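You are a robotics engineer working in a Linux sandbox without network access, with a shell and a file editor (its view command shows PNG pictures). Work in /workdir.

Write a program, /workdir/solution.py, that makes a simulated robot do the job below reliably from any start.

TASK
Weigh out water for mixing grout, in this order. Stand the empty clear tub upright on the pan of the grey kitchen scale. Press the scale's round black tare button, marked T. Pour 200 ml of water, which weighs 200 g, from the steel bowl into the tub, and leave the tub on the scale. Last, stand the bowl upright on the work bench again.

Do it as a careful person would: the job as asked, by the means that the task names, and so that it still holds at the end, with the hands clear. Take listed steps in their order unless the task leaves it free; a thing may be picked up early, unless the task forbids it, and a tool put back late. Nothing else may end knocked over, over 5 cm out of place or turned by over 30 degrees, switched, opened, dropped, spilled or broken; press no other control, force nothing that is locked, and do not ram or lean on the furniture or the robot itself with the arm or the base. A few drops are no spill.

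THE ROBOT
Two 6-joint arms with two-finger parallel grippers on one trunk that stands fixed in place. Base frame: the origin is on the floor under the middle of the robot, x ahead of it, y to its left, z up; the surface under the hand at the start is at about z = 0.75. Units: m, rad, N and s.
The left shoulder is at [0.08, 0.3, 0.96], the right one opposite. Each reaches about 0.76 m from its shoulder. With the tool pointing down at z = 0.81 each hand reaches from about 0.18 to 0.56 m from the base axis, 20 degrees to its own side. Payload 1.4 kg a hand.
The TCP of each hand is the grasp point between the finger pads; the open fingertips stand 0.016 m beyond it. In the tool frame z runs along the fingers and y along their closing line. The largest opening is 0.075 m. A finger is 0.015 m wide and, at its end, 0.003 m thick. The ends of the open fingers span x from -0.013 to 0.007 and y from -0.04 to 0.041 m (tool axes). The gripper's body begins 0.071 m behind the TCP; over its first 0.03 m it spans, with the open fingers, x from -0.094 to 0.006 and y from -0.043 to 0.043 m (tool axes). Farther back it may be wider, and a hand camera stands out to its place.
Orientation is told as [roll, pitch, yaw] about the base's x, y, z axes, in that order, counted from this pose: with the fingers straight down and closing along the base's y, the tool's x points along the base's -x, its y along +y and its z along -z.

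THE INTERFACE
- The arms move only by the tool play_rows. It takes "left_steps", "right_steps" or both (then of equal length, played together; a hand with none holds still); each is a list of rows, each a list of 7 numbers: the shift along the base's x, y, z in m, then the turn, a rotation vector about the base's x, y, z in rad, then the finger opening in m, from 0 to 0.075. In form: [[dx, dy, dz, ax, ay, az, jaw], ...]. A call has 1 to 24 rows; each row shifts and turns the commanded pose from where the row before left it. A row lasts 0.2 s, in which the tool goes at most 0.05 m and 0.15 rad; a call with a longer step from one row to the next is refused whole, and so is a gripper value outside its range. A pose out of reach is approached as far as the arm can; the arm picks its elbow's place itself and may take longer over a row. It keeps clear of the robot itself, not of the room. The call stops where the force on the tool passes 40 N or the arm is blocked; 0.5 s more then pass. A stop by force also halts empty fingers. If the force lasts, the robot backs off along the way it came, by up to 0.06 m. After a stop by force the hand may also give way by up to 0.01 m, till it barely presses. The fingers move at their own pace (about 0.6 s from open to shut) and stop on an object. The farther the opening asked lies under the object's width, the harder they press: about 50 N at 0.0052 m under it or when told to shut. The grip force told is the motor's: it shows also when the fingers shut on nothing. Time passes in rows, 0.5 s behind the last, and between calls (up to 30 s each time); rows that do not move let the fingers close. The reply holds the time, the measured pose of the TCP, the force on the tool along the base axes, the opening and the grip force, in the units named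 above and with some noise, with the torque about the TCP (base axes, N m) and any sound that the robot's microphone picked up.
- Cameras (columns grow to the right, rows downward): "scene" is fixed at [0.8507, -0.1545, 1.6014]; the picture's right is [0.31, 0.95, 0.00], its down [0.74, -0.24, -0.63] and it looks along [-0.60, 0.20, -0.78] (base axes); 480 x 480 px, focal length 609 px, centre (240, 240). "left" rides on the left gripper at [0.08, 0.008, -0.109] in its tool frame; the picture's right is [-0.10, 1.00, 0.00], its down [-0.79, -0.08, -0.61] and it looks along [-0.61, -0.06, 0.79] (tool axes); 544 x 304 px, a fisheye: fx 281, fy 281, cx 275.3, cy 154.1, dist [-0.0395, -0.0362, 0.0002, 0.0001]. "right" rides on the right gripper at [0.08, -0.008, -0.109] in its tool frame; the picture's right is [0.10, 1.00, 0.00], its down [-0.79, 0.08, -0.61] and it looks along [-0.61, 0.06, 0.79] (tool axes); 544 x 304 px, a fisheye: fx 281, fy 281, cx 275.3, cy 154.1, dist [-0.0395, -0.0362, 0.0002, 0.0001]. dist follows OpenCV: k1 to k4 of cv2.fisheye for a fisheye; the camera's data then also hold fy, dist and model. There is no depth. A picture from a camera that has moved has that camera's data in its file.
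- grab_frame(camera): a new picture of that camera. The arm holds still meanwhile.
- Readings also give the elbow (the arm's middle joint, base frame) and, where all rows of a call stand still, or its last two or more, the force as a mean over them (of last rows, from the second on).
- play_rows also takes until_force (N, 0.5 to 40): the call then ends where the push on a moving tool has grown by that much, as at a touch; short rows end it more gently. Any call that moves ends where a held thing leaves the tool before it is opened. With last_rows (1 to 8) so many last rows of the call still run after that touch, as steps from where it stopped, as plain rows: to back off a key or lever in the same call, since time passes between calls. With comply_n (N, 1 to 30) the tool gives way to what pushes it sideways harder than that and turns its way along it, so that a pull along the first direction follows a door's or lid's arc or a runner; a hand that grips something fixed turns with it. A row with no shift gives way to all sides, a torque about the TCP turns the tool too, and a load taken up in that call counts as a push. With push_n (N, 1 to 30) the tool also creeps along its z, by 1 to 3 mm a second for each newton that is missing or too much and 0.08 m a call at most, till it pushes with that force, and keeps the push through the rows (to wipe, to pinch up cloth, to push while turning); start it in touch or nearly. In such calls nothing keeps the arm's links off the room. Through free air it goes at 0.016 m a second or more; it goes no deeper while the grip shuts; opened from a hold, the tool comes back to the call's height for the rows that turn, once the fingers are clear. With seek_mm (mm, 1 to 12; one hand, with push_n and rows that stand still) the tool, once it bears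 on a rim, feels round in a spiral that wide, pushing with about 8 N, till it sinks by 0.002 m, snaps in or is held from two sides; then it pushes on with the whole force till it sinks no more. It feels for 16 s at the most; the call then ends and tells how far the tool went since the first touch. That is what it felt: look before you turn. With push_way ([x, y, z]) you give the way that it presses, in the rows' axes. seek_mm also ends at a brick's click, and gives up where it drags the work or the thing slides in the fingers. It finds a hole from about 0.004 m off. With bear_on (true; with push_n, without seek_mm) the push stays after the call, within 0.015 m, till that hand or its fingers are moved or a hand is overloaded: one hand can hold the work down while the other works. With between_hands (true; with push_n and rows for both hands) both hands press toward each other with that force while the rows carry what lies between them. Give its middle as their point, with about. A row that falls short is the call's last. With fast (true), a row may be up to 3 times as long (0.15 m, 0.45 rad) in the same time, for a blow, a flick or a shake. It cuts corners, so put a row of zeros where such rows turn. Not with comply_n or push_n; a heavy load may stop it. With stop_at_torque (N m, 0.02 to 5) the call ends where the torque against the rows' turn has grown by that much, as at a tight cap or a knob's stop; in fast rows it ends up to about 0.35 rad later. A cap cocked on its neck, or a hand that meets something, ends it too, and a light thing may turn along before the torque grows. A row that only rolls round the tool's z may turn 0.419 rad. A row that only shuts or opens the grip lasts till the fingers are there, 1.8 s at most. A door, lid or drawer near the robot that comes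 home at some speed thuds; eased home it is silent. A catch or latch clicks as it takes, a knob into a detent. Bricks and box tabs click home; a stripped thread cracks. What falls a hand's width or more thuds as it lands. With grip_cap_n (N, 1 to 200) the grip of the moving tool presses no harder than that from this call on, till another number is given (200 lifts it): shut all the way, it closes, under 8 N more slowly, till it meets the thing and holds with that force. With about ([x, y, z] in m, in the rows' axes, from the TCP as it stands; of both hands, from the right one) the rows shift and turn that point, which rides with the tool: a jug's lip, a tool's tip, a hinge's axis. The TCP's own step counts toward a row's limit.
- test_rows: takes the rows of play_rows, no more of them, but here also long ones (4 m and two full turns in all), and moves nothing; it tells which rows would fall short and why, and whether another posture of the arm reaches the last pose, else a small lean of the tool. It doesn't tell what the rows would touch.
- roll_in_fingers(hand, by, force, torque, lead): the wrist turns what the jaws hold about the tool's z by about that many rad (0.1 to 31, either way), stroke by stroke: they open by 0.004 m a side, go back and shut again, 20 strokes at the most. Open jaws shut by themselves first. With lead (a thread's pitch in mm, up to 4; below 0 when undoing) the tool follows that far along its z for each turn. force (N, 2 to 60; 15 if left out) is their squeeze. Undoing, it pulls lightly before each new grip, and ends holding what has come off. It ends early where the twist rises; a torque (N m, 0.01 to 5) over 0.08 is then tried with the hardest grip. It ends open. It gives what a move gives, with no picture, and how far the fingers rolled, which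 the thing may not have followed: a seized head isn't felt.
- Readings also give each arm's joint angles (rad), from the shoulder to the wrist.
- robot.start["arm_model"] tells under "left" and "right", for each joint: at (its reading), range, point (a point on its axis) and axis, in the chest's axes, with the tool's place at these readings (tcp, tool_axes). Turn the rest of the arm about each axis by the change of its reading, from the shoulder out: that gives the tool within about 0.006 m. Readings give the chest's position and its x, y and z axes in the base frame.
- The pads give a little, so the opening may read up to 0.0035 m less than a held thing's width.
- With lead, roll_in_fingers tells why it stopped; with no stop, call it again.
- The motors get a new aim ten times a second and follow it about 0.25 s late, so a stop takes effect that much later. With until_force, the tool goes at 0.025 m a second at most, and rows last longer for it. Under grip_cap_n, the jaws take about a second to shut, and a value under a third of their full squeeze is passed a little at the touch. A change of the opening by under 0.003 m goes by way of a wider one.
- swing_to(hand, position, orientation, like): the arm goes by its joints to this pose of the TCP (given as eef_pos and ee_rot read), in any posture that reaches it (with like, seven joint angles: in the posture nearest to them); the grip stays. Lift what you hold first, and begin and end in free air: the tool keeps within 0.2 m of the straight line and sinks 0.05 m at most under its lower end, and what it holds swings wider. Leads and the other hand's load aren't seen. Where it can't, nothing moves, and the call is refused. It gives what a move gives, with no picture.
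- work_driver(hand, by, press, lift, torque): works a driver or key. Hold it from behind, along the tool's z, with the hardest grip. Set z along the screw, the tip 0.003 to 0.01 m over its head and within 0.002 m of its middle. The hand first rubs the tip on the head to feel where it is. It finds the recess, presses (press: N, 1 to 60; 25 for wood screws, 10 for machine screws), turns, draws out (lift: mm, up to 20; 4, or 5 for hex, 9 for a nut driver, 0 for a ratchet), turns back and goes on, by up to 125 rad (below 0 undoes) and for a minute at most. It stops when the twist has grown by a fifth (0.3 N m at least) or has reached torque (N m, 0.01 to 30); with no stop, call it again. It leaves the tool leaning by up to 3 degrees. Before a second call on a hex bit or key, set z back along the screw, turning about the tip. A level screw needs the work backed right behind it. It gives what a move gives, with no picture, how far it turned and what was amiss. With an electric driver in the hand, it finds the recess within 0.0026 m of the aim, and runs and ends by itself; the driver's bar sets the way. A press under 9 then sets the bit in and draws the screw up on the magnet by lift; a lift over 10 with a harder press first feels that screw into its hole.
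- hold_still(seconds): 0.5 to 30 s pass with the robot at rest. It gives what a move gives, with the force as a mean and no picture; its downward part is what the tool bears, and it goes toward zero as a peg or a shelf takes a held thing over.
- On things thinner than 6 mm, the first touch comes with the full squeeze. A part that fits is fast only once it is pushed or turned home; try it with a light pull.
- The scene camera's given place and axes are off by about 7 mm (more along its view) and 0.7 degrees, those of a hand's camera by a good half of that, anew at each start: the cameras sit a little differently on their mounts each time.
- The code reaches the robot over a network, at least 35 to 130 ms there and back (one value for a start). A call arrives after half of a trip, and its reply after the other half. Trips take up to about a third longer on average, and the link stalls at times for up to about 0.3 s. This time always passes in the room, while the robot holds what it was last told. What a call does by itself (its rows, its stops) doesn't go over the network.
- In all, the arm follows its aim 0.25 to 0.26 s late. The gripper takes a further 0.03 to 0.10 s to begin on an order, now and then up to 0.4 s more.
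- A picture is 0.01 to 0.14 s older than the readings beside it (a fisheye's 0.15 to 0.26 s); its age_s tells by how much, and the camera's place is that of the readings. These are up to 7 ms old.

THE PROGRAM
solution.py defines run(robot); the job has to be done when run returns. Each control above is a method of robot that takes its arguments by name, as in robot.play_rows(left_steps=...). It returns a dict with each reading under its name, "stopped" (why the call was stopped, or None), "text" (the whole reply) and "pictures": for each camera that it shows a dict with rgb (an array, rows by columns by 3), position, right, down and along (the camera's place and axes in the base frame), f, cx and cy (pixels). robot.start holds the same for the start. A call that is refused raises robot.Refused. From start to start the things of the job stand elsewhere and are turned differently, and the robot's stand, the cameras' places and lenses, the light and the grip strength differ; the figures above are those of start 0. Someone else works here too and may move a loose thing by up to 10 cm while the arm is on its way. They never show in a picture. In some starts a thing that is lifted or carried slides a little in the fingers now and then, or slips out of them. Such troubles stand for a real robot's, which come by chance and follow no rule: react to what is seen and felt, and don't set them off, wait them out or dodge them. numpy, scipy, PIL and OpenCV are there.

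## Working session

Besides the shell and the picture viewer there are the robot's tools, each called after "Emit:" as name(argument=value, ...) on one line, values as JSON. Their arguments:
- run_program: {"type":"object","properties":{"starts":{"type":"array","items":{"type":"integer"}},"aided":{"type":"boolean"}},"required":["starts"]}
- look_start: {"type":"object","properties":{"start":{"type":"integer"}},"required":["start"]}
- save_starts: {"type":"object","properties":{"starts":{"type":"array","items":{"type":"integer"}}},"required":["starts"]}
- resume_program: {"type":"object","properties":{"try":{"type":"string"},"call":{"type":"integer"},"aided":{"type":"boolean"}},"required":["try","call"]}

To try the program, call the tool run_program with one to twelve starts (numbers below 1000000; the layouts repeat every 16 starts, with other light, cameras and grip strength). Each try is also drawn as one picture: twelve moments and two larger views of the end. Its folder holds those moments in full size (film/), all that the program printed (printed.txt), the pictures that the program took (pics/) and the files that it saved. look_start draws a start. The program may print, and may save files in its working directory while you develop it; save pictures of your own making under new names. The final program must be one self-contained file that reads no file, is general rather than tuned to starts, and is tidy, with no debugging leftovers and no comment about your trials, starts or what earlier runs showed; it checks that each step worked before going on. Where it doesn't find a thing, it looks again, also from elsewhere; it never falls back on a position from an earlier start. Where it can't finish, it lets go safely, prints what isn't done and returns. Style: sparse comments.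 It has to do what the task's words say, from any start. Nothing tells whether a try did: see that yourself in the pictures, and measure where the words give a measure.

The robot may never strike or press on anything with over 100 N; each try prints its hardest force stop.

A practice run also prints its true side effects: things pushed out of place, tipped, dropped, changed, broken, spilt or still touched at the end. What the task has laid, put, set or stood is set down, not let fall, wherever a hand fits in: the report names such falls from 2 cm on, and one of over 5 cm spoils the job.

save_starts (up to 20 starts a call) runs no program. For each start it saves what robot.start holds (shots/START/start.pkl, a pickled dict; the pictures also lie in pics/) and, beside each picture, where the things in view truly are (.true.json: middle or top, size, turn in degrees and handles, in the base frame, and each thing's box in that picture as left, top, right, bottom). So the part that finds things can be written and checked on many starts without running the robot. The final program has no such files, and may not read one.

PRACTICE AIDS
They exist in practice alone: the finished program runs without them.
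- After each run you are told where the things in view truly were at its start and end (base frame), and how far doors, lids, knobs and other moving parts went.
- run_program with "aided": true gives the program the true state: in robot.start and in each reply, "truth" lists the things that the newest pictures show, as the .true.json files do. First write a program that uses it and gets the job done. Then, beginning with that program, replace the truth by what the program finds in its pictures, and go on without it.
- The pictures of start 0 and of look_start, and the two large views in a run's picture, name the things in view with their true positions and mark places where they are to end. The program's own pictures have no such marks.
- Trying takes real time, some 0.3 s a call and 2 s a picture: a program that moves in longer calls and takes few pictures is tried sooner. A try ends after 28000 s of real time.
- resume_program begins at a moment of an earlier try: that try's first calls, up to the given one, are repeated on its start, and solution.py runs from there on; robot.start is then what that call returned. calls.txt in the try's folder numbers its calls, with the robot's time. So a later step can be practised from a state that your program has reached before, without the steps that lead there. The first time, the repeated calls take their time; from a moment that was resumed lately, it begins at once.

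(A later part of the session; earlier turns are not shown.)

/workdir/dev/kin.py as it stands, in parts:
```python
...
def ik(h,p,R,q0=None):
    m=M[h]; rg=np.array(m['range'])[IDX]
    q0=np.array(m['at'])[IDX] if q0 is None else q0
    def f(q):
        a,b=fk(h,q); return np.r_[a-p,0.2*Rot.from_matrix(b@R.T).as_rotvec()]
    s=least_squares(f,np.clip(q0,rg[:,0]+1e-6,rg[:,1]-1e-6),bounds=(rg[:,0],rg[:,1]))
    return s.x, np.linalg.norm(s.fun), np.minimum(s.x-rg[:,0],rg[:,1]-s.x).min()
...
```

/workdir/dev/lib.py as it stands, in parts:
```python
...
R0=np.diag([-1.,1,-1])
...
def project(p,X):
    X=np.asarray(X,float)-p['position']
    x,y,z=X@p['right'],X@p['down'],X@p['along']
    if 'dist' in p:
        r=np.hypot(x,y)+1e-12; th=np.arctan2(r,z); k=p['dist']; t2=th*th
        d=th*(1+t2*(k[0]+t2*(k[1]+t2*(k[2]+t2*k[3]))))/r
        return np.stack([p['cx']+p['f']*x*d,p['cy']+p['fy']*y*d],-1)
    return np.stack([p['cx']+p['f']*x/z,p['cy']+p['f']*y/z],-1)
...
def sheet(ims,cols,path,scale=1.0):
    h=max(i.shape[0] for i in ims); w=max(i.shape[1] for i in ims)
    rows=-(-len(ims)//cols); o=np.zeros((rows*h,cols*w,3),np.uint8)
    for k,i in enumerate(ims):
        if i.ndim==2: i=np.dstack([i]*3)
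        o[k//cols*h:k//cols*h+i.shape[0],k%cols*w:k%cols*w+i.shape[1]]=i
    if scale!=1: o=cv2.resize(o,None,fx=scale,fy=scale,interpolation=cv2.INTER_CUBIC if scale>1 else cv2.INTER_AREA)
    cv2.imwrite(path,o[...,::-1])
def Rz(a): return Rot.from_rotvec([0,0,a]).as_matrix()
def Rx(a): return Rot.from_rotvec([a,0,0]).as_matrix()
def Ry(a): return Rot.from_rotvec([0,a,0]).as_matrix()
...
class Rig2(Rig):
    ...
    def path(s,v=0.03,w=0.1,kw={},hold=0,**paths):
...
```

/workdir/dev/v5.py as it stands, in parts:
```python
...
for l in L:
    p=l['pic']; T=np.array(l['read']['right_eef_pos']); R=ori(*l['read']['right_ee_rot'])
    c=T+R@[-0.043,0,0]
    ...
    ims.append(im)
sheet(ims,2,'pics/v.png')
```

View /workdir/runs/009_start0/film.png

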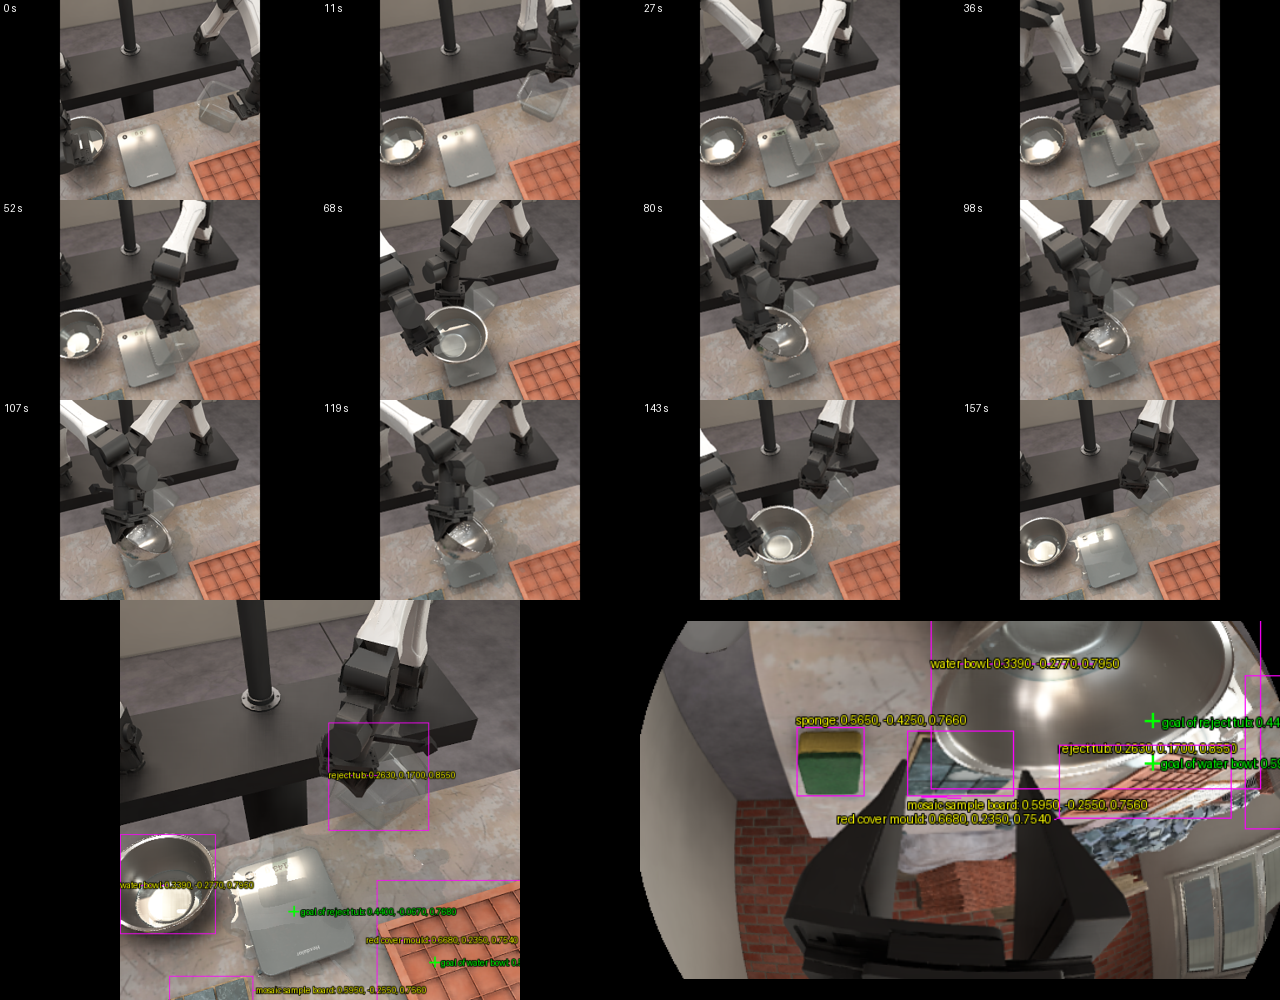

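```bash
cd /workdir/dev; cat > proxy.py <<'E'
"""Development only: logs every call and reply to log.pkl."""
import pickle, time
class Proxy:
    def __init__(s,robot):
        s._r=robot; s.start=robot.start; s.Refused=robot.Refused; s.truth={}; s.tag=''; s.log=[]
        s._note('start',{},robot.start)
    def _note(s,name,kw,r):
        for t in r.get('truth',[]) or []: s.truth[t['name']]=t
        keep={k:s.truth[k] for k in s.truth if k.startswith(('reject','water','kitchen','red','mosaic'))}
        s.log.append(dict(call=name,kw=kw,tag=s.tag,truth=keep,r={k:v for k,v in r.items() if k!='truth'},cpu=time.process_time()))
    def __getattr__(s,name):
        def f(**kw):
            r=getattr(s._r,name)(**kw); s._note(name,kw,r); return r
        return f
    def save(s): pickle.dump(s.log,open('log.pkl','wb'))
E
cat > rig.py <<'E'
import cv2
import numpy as np
from scipy.spatial.transform import Rotation

HANDS = ("left", "right")
DOWN = np.diag([-1.0, 1.0, -1.0, 1.0])


def shift(x=0.0, y=0.0, z=0.0):
    pose = np.eye(4)
    pose[:3, 3] = x, y, z
    return pose


def spin(x=0.0, y=0.0, z=0.0):
    pose = np.eye(4)
    pose[:3, :3] = Rotation.from_rotvec([x, y, z]).as_matrix()
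    return pose


def place(pose, points):
    return np.asarray(points, float) @ pose[:3, :3].T + pose[:3, 3]


def step(a, b):
    """Shift and rotation vector, in base axes, that lead from pose a to pose b."""
    turn = Rotation.from_matrix(b[:3, :3] @ a[:3, :3].T).as_rotvec()
    return np.r_[b[:3, 3] - a[:3, 3], turn]


def stepped(pose, by):
    moved = spin(*by[3:]) @ pose
    moved[:3, 3] = pose[:3, 3] + by[:3]
    return moved


class Rig:
    """Moves the arms to absolute poses and keeps track of what they were told."""

    def __init__(self, robot):
        self.robot = robot
        self.state = robot.start
        self.aim = {hand: self.pose(hand) for hand in HANDS}
        self.jaw = {hand: 0.075 for hand in HANDS}
        self.sag = {hand: np.zeros(6) for hand in HANDS}

    def pose(self, hand):
        pose = shift(*self.state[hand + "_eef_pos"])
        pose[:3, :3] = Rotation.from_euler("xyz", self.state[hand + "_ee_rot"]).as_matrix()
        return pose @ DOWN

    def gap(self, hand):
        return self.state[hand + "_finger_gap"]

    def picture(self, camera):
        return self.robot.grab_frame(camera=camera)["pictures"][camera]

    def wait(self, seconds):
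        self.state = self.robot.hold_still(seconds=seconds)

    def grip(self, hand, opening):
        self.jaw[hand] = opening
        self.state = self.robot.play_rows(**{hand + "_steps": [[0.0] * 6 + [opening]]})

    def rows(self, hand, poses, speed, rate):
        rows, here = [], self.aim[hand]
        for pose in poses:
            pose = stepped(pose, self.sag[hand])
            way = step(here, pose)
            count = max(1, int(np.ceil(max(np.linalg.norm(way[:3]) / speed,
                                           np.linalg.norm(way[3:]) / rate))))
            rows += [[*map(float, way / count), self.jaw[hand]]] * count
            here = pose
        return rows, here

    def reaches(self, hand, poses):
        rows, _ = self.rows(hand, poses, 9.0, 9.0)
        return "would fall short" not in self.robot.test_rows(**{hand + "_steps": rows})["text"]

    def move(self, left=(), right=(), speed=0.03, rate=0.1, rest=0, **options):
        """Goes through the poses; False if a touch or the arm's reach cut it short."""
        plan = {}
        for hand, poses in zip(HANDS, (left, right)):
            if len(poses):
                plan[hand], self.aim[hand] = self.rows(hand, poses, speed, rate)
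        count = max(map(len, plan.values())) + rest
        for hand, rows in plan.items():
            rows += [[0.0] * 6 + [self.jaw[hand]]] * (count - len(rows))
        for first in range(0, count, 24):
            steps = {hand + "_steps": rows[first:first + 24] for hand, rows in plan.items()}
            self.state = self.robot.play_rows(**steps, **options)
            if self.state["stopped"] or "out of reach" in self.state["text"]:
                for hand in plan:
                    self.aim[hand] = self.pose(hand)
                return False
        return True

    def trim(self, hand, pose, **pace):
        """Makes up for how far the soft joints leave the tool from the pose."""
        self.sag[hand] = self.sag[hand] + step(self.pose(hand), pose)
        return self.move(**{hand: [pose]}, **pace)
E
cat > s3.py <<'E'
from kin import *
from lib import Rx,Ry,Rz
for pitch in (-0.1,-0.2,-0.3,-0.4):
    o=[]
    for p in ((0.545,0.055,0.86),(0.545,0.055,0.95),(0.495,0.005,0.95),(0.445,0.005,0.95)):
        q,e,mg=ik('left',np.array(p),Rx(-0.15)@Ry(pitch)@R0); o.append(round(mg if e<1e-3 else -e,3))
    for p,a in (((0.6,0.35,0.95),-0.9),((0.5,0.35,0.95),0.6),((0.25,0.25,0.83),0.6),((0.36,0.2,0.83),-0.9)):
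        q,e,mg=ik('left',np.array(p),Rz(a)@Rx(-0.15)@Ry(pitch)@R0); o.append(round(mg if e<1e-3 else -e,3))
    print(pitch,[float(x) for x in o])
E
python3 s3.py
cat > aided.py <<'E'
from rig import *
from proxy import Proxy
def up(z): return shift(z=z)
def run(robot):
    P=Proxy(robot)
    try: job(P)
    finally: P.save()
def job(P):
    g=Rig(P)
    def snap(tag,*cams):
        P.tag=tag
        for c in cams: g.picture(c)
    def tub():
        t=P.truth['reject tub']; return shift(*t['centre'][:2],0.75)@spin(z=np.radians(t['yaw']))
    def scale():
        t=P.truth['kitchen scale']; return shift(*t['centre'][:2],0.768)@spin(z=np.radians(t['yaw']+90))
    def bowl(): return shift(*P.truth['water bowl']['centre'][:2],0.84)
    g.move(left=[up(0.07)@g.aim['left']],right=[up(0.07)@g.aim['right']])
    g.jaw={'left':0.0,'right':0.0}
    g.move(left=[shift(0.3,0.43,0.98)@DOWN],right=[shift(0.3,-0.2,1.0)@DOWN],rest=1); snap('survey','scene','left','right')
    g.move(left=[shift(0.3,0.12,1.0)@DOWN],right=[shift(0.3,-0.45,0.98)@DOWN],rest=1); snap('survey2','scene','left','right')
    g.jaw['left']=0.075
    hold=spin(x=-0.15)@spin(y=-0.4)@DOWN
    for rep in range(3):
        T=tub(); yaw=np.arctan2(T[1,0],T[0,0]); k=int(round((1.4-yaw)/(np.pi/2))); half=0.088 if k%2==0 else 0.081
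        W=T@spin(z=(k-1)*np.pi/2); inhand=shift(0,half-0.012,0.116-0.03)@hold; G=W@inhand
        g.move(left=[up(0.12)@G],rest=1); snap('high','left')
        g.move(left=[up(0.072)@G],rest=1); snap('hover','left','scene')
        if np.abs(tub()-T).max()<0.01: break
    ok=g.move(left=[G],speed=0.012,rest=1); snap('at','left')
    g.grip('left',0.0); snap('shut','left')
    if g.gap('left')<0.005: print('missed tub'); return
    g.move(left=[up(0.05)@G],speed=0.012); g.sag['left']=step(g.pose('left'),up(0.05)@G)
    g.move(left=[up(0.08)@G],speed=0.012,rest=1); snap('lifted','left','scene')
    G2=scale()@shift(0.018)@inhand
    g.move(left=[up(0.06)@G2],speed=0.02,rest=1); snap('over','left','right','scene')
    if g.gap('left')<0.005: print('lost tub'); return
    g.move(left=[up(0.015)@G2],speed=0.008); g.sag['left']*=0
    g.move(left=[up(-0.008)@G2],speed=0.004,rest=1); snap('down','left')
    g.grip('left',0.06)
    g.move(left=[up(0.075)@G2],speed=0.015,rest=1); snap('placed','left')
    g.jaw['left']=0.0
    g.move(left=[up(0.1)@G2,scale()@shift(-0.09,0.17,0.2)@DOWN],right=[scale()@shift(-0.1,-0.14,0.2)@spin(z=0.0)@DOWN],rest=1); snap('check','left','right','scene')
    t=P.truth['reject tub']
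    if t['tilt']>3 or np.hypot(*(tub()-scale()@shift(0.018))[:2,3])>0.035: print('tub badly placed',t); return
    B=scale()@shift(-0.086,-0.055,0.003); press=spin(y=-0.48)@spin(z=2.1)@DOWN@shift(z=-0.016)
    g.move(right=[B@shift(-0.02,-0.04,0.17)@spin(y=-0.3)@spin(z=1.2)@DOWN,B@shift(-0.02,0.03,0.12)@press,B@shift(-0.015,0.05,0.06)@press],rest=1); snap('tarelook','right')
    g.move(right=[B@shift(0,0,0.025)@press],speed=0.012,rest=1); snap('tareabove','right')
    for i in range(4):
        g.move(right=[B@shift(0,0,-0.002-0.003*i)@press],speed=0.005)
        if 'click' in g.state['text']: break
    snap('pressed','right')
    g.move(right=[B@shift(0,0,0.02)@press,B@shift(-0.015,0.05,0.06)@press],speed=0.015,rest=1); snap('tared','right')
    g.move(right=[B@shift(-0.02,0.03,0.13)@press,B@shift(-0.02,-0.04,0.19)@spin(y=-0.3)@spin(z=1.2)@DOWN])
    g.jaw['right']=0.06
    heading=spin(z=np.radians(15)); inbowl=shift(0,-0.087,-0.024)@spin(x=0.17)@spin(y=-0.65)@DOWN
    for rep in range(3):
        C=bowl(); Gb=C@heading@inbowl
        g.move(right=[C@shift(-0.03,-0.06,0.13)@DOWN],rest=1); snap('bowllook','right')
        g.move(right=[up(0.07)@Gb],rest=1); snap('bowlhover','right','scene')
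        if np.abs(bowl()-C).max()<0.01: break
    g.move(right=[Gb],speed=0.01,rest=1); snap('bowlat','right')
    g.grip('right',0.0); snap('bowlshut','right')
    if g.gap('right')<0.005: print('missed bowl'); return
    g.move(right=[up(0.045)@Gb],speed=0.006,rest=1); g.trim('right',up(0.045)@Gb,speed=0.006,rate=0.02); snap('bowllift','right')
    T=tub()@spin(z=-np.arctan2(tub()[1,0],tub()[0,0])); T[2,3]=0.884
    def pour(tilt): return T@heading@shift(0,-0.025,max(0.055,0.13-0.11*tilt))@spin(x=-tilt)@shift(0,-0.095)@inbowl
    g.move(right=[up(0.18)@Gb],speed=0.012,rest=1); g.trim('right',up(0.18)@Gb,speed=0.006,rate=0.02); snap('bowlhigh','right')
    g.move(right=[up(0.015)@pour(0)],speed=0.012,rest=1); g.trim('right',pour(0),speed=0.006,rate=0.02); snap('bowlover','right','left','scene')
    view=scale()@shift(-0.086-0.085,0.015,0.04)@spin(z=-1.75)@spin(y=-0.25)@DOWN
    g.move(left=[shift(0.02,0.15,0.1)@view,shift(0,0.07,0.01)@view,view],rest=1); snap('view','left')
    g.move(right=[pour(t) for t in np.arange(0.03,0.31,0.03)],speed=0.02,rest=1); g.trim('right',pour(0.3),speed=0.006,rate=0.02); snap('tilted','right','left','scene')
    for t in np.arange(0.33,0.8,0.03):
        g.move(right=[pour(t)]); snap('pour','left')
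        g.wait(0.5); snap('pour','left'); g.wait(1.0); snap('pour','left')
        if abs(t-0.6)<0.005: snap('pouring','scene','right')
    g.move(right=[pour(t) for t in np.arange(0.75,-0.01,-0.03)],speed=0.02); snap('pour','left')
    g.move(left=[shift(0,0.07,0.01)@view,shift(0.02,0.15,0.1)@view])
    g.move(right=[up(0.18)@Gb],speed=0.012,rest=1); g.trim('right',up(0.18)@Gb,speed=0.006,rate=0.02)
    g.move(right=[up(0.025)@Gb],speed=0.012,rest=1); snap('bowlback','right'); g.sag['right']*=0
    g.move(right=[up(-0.004)@Gb],speed=0.004,rate=0.015,rest=1); snap('bowldown','right')
    g.grip('right',0.05); g.move(right=[up(0.08)@Gb],speed=0.015,rest=1); snap('end','right','scene')
E
cat > ../solution.py <<'E'
import sys; sys.path.insert(0,'/workdir/dev')
from aided import run
E
cat > tr.py <<'E'
import sys,pickle,glob,numpy as np
sys.path.insert(0,'/workdir/dev')
def load(n): return pickle.load(open(glob.glob('/workdir/runs/%03d_*'%int(n))[0]+'/log.pkl','rb'))
def shots(L):
    st=None
    for i,e in enumerate(L):
        if 't' in e['r']: st=e['r']
        if e['call']=='grab_frame':
            c=e['kw']['camera']; yield dict(i=i,cam=c,tag=e['tag'],pic=e['r']['pictures'][c],truth=e['truth'],state=st)
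def extra(r): return [l for l in r['text'].split('\n') if not l.startswith(('t:','left_','right_','chest','left j','right j','taken'))]
if __name__=='__main__':
    L=load(sys.argv[1]); last=None
    for i,e in enumerate(L):
        if e['call'] in('play_rows','hold_still') and extra(e['r']): print('  !',i,e['tag'],e['r']['t'],extra(e['r']))
    for s in shots(L):
        if s['tag']==last or s['tag']=='pour': continue
        last=s['tag']; h='right' if s['tag'].startswith(('bowl','t','p','end')) and s['tag']!='placed' else 'left'
        o=s['truth']['water bowl' if h=='right' else 'reject tub']; r=s['state']
        print(s['i'],s['tag'],r['t'],r[h+'_eef_pos'],r[h+'_ee_rot'],'Fz',r[h+'_contact_force'][2],r[h+'_finger_gap'],r[h+'_gripper_force'],o['centre'],o['yaw'],o['tilt'])
E
```

```text
-0.1 [-0.018, -0.039, -0.025, 0.0, -0.063, 0.224, 0.465, 0.727]
-0.2 [-0.004, -0.025, -0.012, 0.249, -0.055, 0.39, 0.402, 0.831]
-0.3 [0.502, -0.011, 0.126, 0.426, -0.046, 0.543, 0.343, 0.937]
-0.4 [0.73, 0.296, 0.434, 0.581, -0.038, 0.689, 0.288, 0.894]
```

Emit:
run_program(starts=[0], aided=true)

```text
start 0: the program ran to its end; ended at 169 s after 191 calls; force stops 0; side effects: none; picture: runs/010_start0/film.png
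truly, at the start (base frame, m): reject tub middle [0.352, 0.26, 0.808], turned 41.0 degrees; kitchen scale pan top [0.438, -0.07, 0.768], turned -90.0 degrees; kitchen scale tare button middle [0.334, -0.125, 0.769], slid to -0.0 (shut 0.0, open 0.002); water bowl middle [0.333, -0.281, 0.795], turned 82.0 degrees; work bench top [0.598, 0.137, 0.75], turned -90.0 degrees; mosaic sample board middle [0.595, -0.255, 0.756], turned -90.0 degrees; sponge middle [0.565, -0.425, 0.766]; kitchen scale middle [0.42, -0.07, 0.759], turned -90.0 degrees; red cover mould middle [0.668, 0.235, 0.754], turned -90.0 degrees; marble tile middle [0.637, 0.489, 0.756], turned 97.0 degrees; marble tile middle [0.631, 0.54, 0.756], turned 7.0 degrees; marble tile middle [0.688, 0.495, 0.756], turned 97.0 degrees; marble tile middle [0.625, 0.591, 0.756], turned -83.0 degrees; marble tile middle [0.681, 0.546, 0.756], turned 97.0 degrees; marble tile middle [0.739, 0.501, 0.756], turned 7.0 degrees; marble tile middle [0.618, 0.641, 0.756], turned 7.0 degrees
truly, at the end (base frame, m): reject tub middle [0.439, -0.067, 0.826], turned 89.0 degrees; kitchen scale pan top [0.438, -0.07, 0.768], turned -90.0 degrees; kitchen scale tare button middle [0.334, -0.125, 0.769], slid to -0.0 (shut 0.0, open 0.002); water bowl middle [0.335, -0.277, 0.795], turned 75.0 degrees; work bench top [0.598, 0.137, 0.75], turned -90.0 degrees; sponge middle [0.565, -0.425, 0.766]; kitchen scale middle [0.42, -0.07, 0.759], turned -90.0 degrees; mosaic sample board middle [0.595, -0.255, 0.756], turned -90.0 degrees; marble chip middle [0.725, -0.285, 0.752], turned -20.0 degrees; red cover mould middle [0.668, 0.235, 0.754], turned -90.0 degrees
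truly, parts that move: kitchen scale tare button slides from 0 (shut) to 2 (open) mm: -0 at the start, -0 to 1.8 on the way, -0 at the end
```

```bash
cd /workdir; python3 dev/tr.py 10
```

```text
  ! 47 tareabove 45.9 ['heard: click']
3 survey 3.2 [0.3021, 0.4297, 0.9776] [0.0, 0.0, 0.006] Fz 1.5 0.0 36.5 [0.352, 0.26, 0.808] 41.0 0
7 survey2 6.4 [0.2985, 0.1201, 0.9983] [-0.011, -0.002, -0.004] Fz -1.4 0.0 36.7 [0.352, 0.26, 0.808] 41.0 0
11 high 9.5 [0.4068, 0.3107, 0.9558] [-0.153, -0.392, -0.792] Fz -1.0 0.0749 0.1 [0.352, 0.26, 0.808] 41.0 0
13 hover 10.8 [0.409, 0.311, 0.9125] [-0.149, -0.396, -0.794] Fz 1.3 0.0749 0.0 [0.388, 0.206, 0.808] 41.0 0
16 high 12.3 [0.4439, 0.2555, 0.9568] [-0.155, -0.408, -0.798] Fz -1.5 0.0749 0.0 [0.388, 0.206, 0.808] 41.0 0
18 hover 13.6 [0.445, 0.2541, 0.9135] [-0.156, -0.41, -0.798] Fz 1.9 0.0749 0.0 [0.388, 0.206, 0.808] 41.0 0
21 at 15.8 [0.4473, 0.2547, 0.8423] [-0.155, -0.408, -0.798] Fz 2.0 0.0749 0.0 [0.388, 0.206, 0.808] 41.0 0
23 shut 17.0 [0.4471, 0.2546, 0.8408] [-0.159, -0.408, -0.796] Fz 2.3 0.0144 49.9 [0.389, 0.206, 0.808] 41.0 0
26 lifted 20.3 [0.4475, 0.2579, 0.9155] [-0.155, -0.384, -0.797] Fz -5.2 0.0144 49.9 [0.389, 0.211, 0.882] 41.0 2
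29 over 23.9 [0.4326, 0.0124, 0.9162] [-0.136, -0.38, 0.045] Fz -4.5 0.0144 50.4 [0.433, -0.056, 0.876] 90.0 4
34 down 28.7 [0.4395, 0.0038, 0.8595] [-0.185, -0.403, 0.068] Fz 4.0 0.0143 50.0 [0.439, -0.067, 0.826] 89.0 0
37 placed 32.5 [0.4365, 0.008, 0.9186] [-0.152, -0.381, 0.058] Fz -1.9 0.0597 0.0 [0.439, -0.067, 0.826] 89.0 0
39 check 35.2 [0.3321, 0.0983, 0.964] [0.009, 0.0, 0.003] Fz 0.6 0.0002 39.4 [0.439, -0.067, 0.826] 89.0 0
44 tarelook 42.0 [0.3112, -0.0726, 0.8479] [-0.426, 0.222, 2.054] Fz 2.8 0.0001 37.8 [0.333, -0.281, 0.795] 82.0 0
46 tareabove 44.1 [0.3264, -0.1238, 0.8136] [-0.431, 0.234, 2.046] Fz 1.1 0.0001 37.8 [0.333, -0.281, 0.795] 82.0 0
48 pressed 45.9 [0.3273, -0.1235, 0.7881] [-0.433, 0.234, 2.046] Fz 4.1 0.0001 37.8 [0.333, -0.281, 0.795] 82.0 0
50 tared 48.4 [0.3101, -0.0767, 0.8388] [-0.405, 0.234, 2.06] Fz -1.8 0.0001 37.8 [0.333, -0.281, 0.795] 82.0 0
53 bowllook 55.0 [0.3015, -0.3401, 0.9693] [-0.005, 0.0, 0.011] Fz -1.9 0.0602 0.0 [0.333, -0.281, 0.795] 82.0 0
55 bowlhover 57.3 [0.3572, -0.3646, 0.8899] [0.204, -0.644, 0.134] Fz 1.5 0.0602 0.0 [0.333, -0.281, 0.795] 82.0 0
58 bowlat 59.6 [0.3562, -0.3648, 0.817] [0.204, -0.644, 0.132] Fz 3.0 0.0602 0.1 [0.333, -0.281, 0.795] 82.0 0
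60 bowlshut 60.9 [0.3556, -0.3627, 0.8172] [0.225, -0.646, 0.127] Fz 1.4 0.0148 50.3 [0.336, -0.276, 0.795] 79.0 0
63 bowllift 64.7 [0.3533, -0.3681, 0.8581] [0.183, -0.623, 0.152] Fz -8.9 0.0147 50.3 [0.33, -0.284, 0.829] 81.0 4
66 bowlhigh 69.0 [0.357, -0.3659, 0.9973] [0.209, -0.641, 0.141] Fz -7.2 0.0147 50.2 [0.332, -0.281, 0.97] 81.0 3
69 bowlover 74.4 [0.4914, -0.2675, 0.9817] [0.213, -0.635, 0.135] Fz -4.3 0.0142 50.1 [0.467, -0.188, 0.949] 78.0 4
74 view 81.2 [0.2489, -0.0563, 0.8114] [0.0, -0.262, -1.752] Fz 1.0 0.0002 38.1 [0.439, -0.067, 0.826] 89.0 0
77 tilted 85.7 [0.4928, -0.2647, 1.0091] [-0.155, -0.634, 0.36] Fz -9.6 0.0141 50.0 [0.469, -0.197, 0.952] 78.0 21
140 pouring 122.9 [0.4908, -0.2449, 1.0359] [-0.508, -0.595, 0.574] Fz -4.0 0.0136 49.6 [0.472, -0.194, 0.96] 75.0 38
185 bowlback 162.8 [0.3549, -0.3621, 0.847] [0.218, -0.658, 0.143] Fz -1.1 0.0129 50.0 [0.335, -0.275, 0.817] 76.0 3
187 bowldown 165.6 [0.3549, -0.366, 0.8214] [0.223, -0.64, 0.122] Fz 11.3 0.013 49.7 [0.335, -0.278, 0.795] 75.0 1
190 end 168.7 [0.3541, -0.363, 0.8925] [0.229, -0.632, 0.126] Fz -2.8 0.0502 0.1 [0.335, -0.277, 0.795] 75.0 0
```

```bash
cd /workdir; ls -l --time-style=+%T runs/010_start0/pics/*.png | awk '{print $6,$7}' | sed 's/runs.*pics.//' | awk 'NR%6==0' | tr '\n' ' '; ls -l --time-style=+%T runs/010_start0/ | awk '{print $5,$6,$7}'; cat > dev/v6.py <<'E'
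import sys; sys.path.insert(0,'/workdir/dev')
from lib import *; from tr import *
L=load(sys.argv[1]); ims=[]
for s in shots(L):
    if s['tag']!='pour': continue
    p=s['pic']; S=s['truth']['kitchen scale']['centre']; res=0.0006
    X,Y=np.meshgrid(np.arange(0.025,-0.025,-res),np.arange(0.05,-0.05,-res),indexing='ij')
    uv=project(p,np.stack([S[0]-0.086+X,S[1]+Y,0.768+0*X],-1)).astype(np.float32)
    im=cv2.remap(p['rgb'],uv[...,0],uv[...,1],cv2.INTER_CUBIC)
    cv2.putText(im,'%.1f %d %.2f'%(s['state']['t'],s['truth']['water bowl']['tilt'],s['state']['right_ee_rot'][0]),(2,10),0,0.4,(255,255,0))
    ims.append(im)
sheet(ims,6,'pics/v.png')
sheet([s['pic']['rgb'] for s in shots(L) if s['tag'] in('pouring','tilted') and s['cam']!='scene']+[s['pic']['rgb'][130:434] for s in shots(L) if s['tag']=='pouring' and s['cam']=='scene'],2,'pics/v1.png')
E
python3 dev/v6.py 10
```

```text
00:00:00 005_right.png 00:00:00 014_scene.png 00:00:00 027_left.png 00:00:00 039_left.png 00:00:00 052_right.png 00:00:00 066_right.png 00:00:00 084_left.png 00:00:00 096_left.png 00:00:00 110_left.png 00:00:00 123_left.png 00:00:00 136_left.png 00:00:00 149_left.png 00:00:00 160_left.png 00:00:00 173_left.png 00:00:00 186_left.png 00:00:00 200_left.png   
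4111 00:00:00 calls.txt
4096 20:07:49 film
1190924 00:00:00 film.png
52591235 20:07:23 log.pkl
12288 20:07:23 pics
0 19:55:57 printed.txt
68 19:55:55 solution.py
```

View /workdir/pics/v.png

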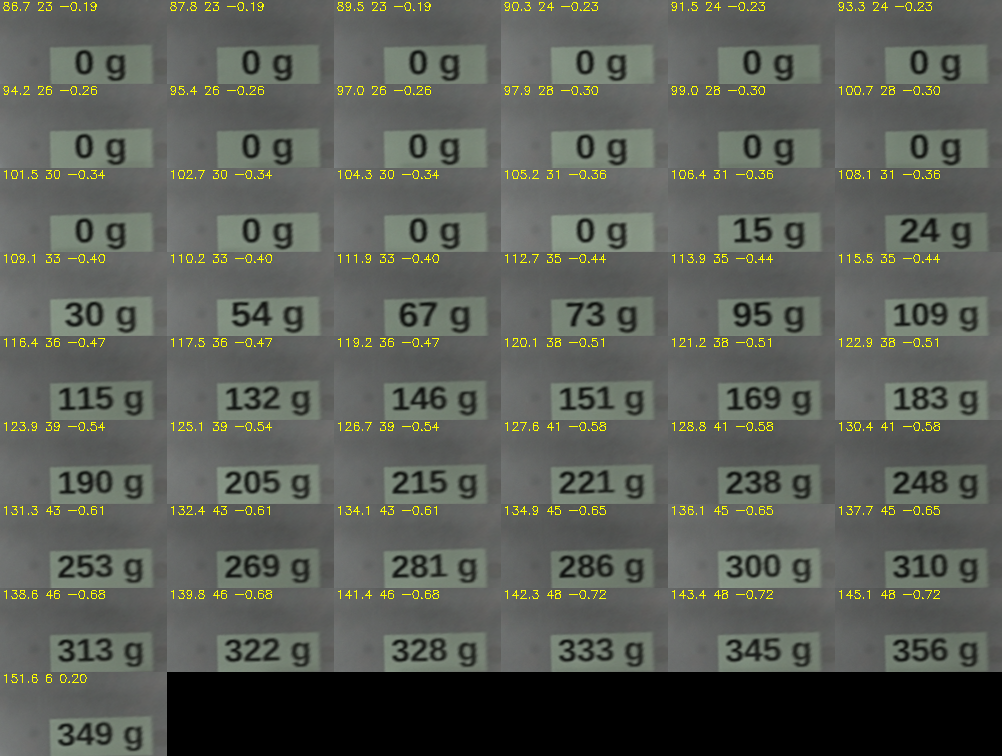

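View /workdir/pics/v1.png

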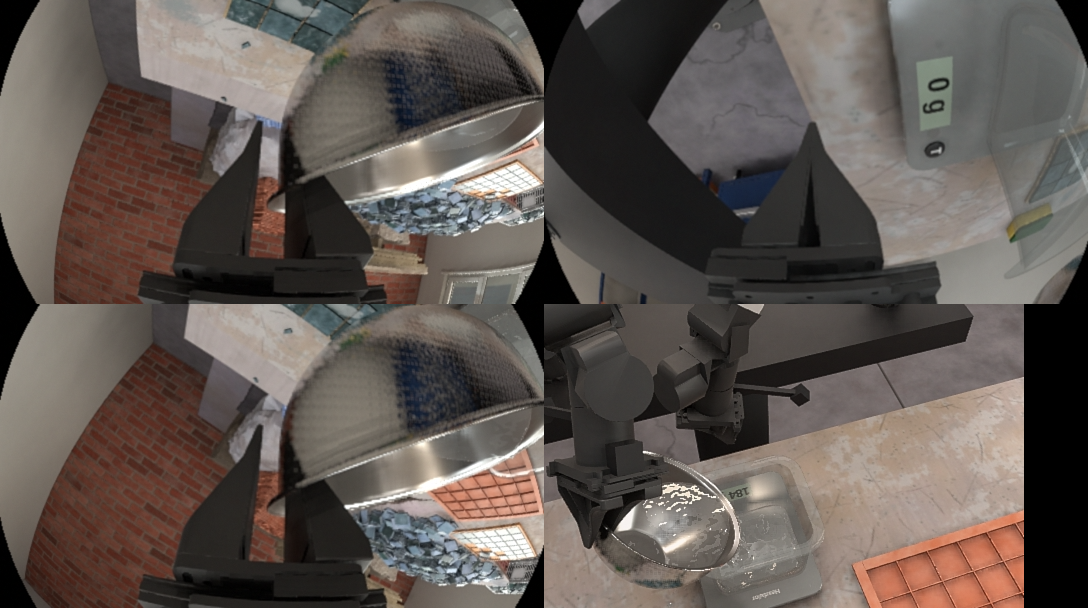

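```bash
cd /workdir; ls; ls dev runs; cat dev/rig.py; cat dev/proxy.py
```

```text
dev
pics
runs
shots
solution.py
start0
summ.py
summ2.py
dev:
__pycache__
aided.py
exp3.py
kin.py
lib.py
proxy.py
rig.py
s1.py
s2.py
s3.py
tr.py
v1.py
v2.py
v3.py
v4.py
v5.py
v6.py

runs:
002_start0
003_start3
004_start3
005_start3
006_start3
007_start0
008_start9
009_start0
010_start0
import cv2
import numpy as np
from scipy.spatial.transform import Rotation

HANDS = ("left", "right")
DOWN = np.diag([-1.0, 1.0, -1.0, 1.0])


def shift(x=0.0, y=0.0, z=0.0):
    pose = np.eye(4)
    pose[:3, 3] = x, y, z
    return pose


def spin(x=0.0, y=0.0, z=0.0):
    pose = np.eye(4)
    pose[:3, :3] = Rotation.from_rotvec([x, y, z]).as_matrix()
    return pose


def place(pose, points):
    return np.asarray(points, float) @ pose[:3, :3].T + pose[:3, 3]


def step(a, b):
    """Shift and rotation vector, in base axes, that lead from pose a to pose b."""
    turn = Rotation.from_matrix(b[:3, :3] @ a[:3, :3].T).as_rotvec()
    return np.r_[b[:3, 3] - a[:3, 3], turn]


def stepped(pose, by):
    moved = spin(*by[3:]) @ pose
    moved[:3, 3] = pose[:3, 3] + by[:3]
    return moved


class Rig:
    """Moves the arms to absolute poses and keeps track of what they were told."""

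    def __init__(self, robot):
        self.robot = robot
        self.state = robot.start
        self.aim = {hand: self.pose(hand) for hand in HANDS}
        self.jaw = {hand: 0.075 for hand in HANDS}
        self.sag = {hand: np.zeros(6) for hand in HANDS}

    def pose(self, hand):
        pose = shift(*self.state[hand + "_eef_pos"])
        pose[:3, :3] = Rotation.from_euler("xyz", self.state[hand + "_ee_rot"]).as_matrix()
        return pose @ DOWN

    def gap(self, hand):
        return self.state[hand + "_finger_gap"]

    def picture(self, camera):
        return self.robot.grab_frame(camera=camera)["pictures"][camera]

    def wait(self, seconds):
        self.state = self.robot.hold_still(seconds=seconds)

    def grip(self, hand, opening):
        self.jaw[hand] = opening
        self.state = self.robot.play_rows(**{hand + "_steps": [[0.0] * 6 + [opening]]})

    def rows(self, hand, poses, speed, rate):
        rows, here = [], self.aim[hand]
        for pose in poses:
            pose = stepped(pose, self.sag[hand])
            way = step(here, pose)
            count = max(1, int(np.ceil(max(np.linalg.norm(way[:3]) / speed,
                                           np.linalg.norm(way[3:]) / rate))))
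            rows += [[*map(float, way / count), self.jaw[hand]]] * count
            here = pose
        return rows, here

    def reaches(self, hand, poses):
        rows, _ = self.rows(hand, poses, 9.0, 9.0)
        return "would fall short" not in self.robot.test_rows(**{hand + "_steps": rows})["text"]

    def move(self, left=(), right=(), speed=0.03, rate=0.1, rest=0, **options):
        """Goes through the poses; False if a touch or the arm's reach cut it short."""
        plan = {}
        for hand, poses in zip(HANDS, (left, right)):
            if len(poses):
                plan[hand], self.aim[hand] = self.rows(hand, poses, speed, rate)
        count = max(map(len, plan.values())) + rest
        for hand, rows in plan.items():
            rows += [[0.0] * 6 + [self.jaw[hand]]] * (count - len(rows))
        for first in range(0, count, 24):
            steps = {hand + "_steps": rows[first:first + 24] for hand, rows in plan.items()}
            self.state = self.robot.play_rows(**steps, **options)
            if self.state["stopped"] or "out of reach" in self.state["text"]:
                for hand in plan:
                    self.aim[hand] = self.pose(hand)
                return False
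        return True

    def trim(self, hand, pose, **pace):
        """Makes up for how far the soft joints leave the tool from the pose."""
        self.sag[hand] = self.sag[hand] + step(self.pose(hand), pose)
        return self.move(**{hand: [pose]}, **pace)
"""Development only: logs every call and reply to log.pkl."""
import pickle, time
class Proxy:
    def __init__(s,robot):
        s._r=robot; s.start=robot.start; s.Refused=robot.Refused; s.truth={}; s.tag=''; s.log=[]
        s._note('start',{},robot.start)
    def _note(s,name,kw,r):
        for t in r.get('truth',[]) or []: s.truth[t['name']]=t
        keep={k:s.truth[k] for k in s.truth if k.startswith(('reject','water','kitchen','red','mosaic'))}
        s.log.append(dict(call=name,kw=kw,tag=s.tag,truth=keep,r={k:v for k,v in r.items() if k!='truth'},cpu=time.process_time()))
    def __getattr__(s,name):
        def f(**kw):
            r=getattr(s._r,name)(**kw); s._note(name,kw,r); return r
        return f
    def save(s): pickle.dump(s.log,open('log.pkl','wb'))
```

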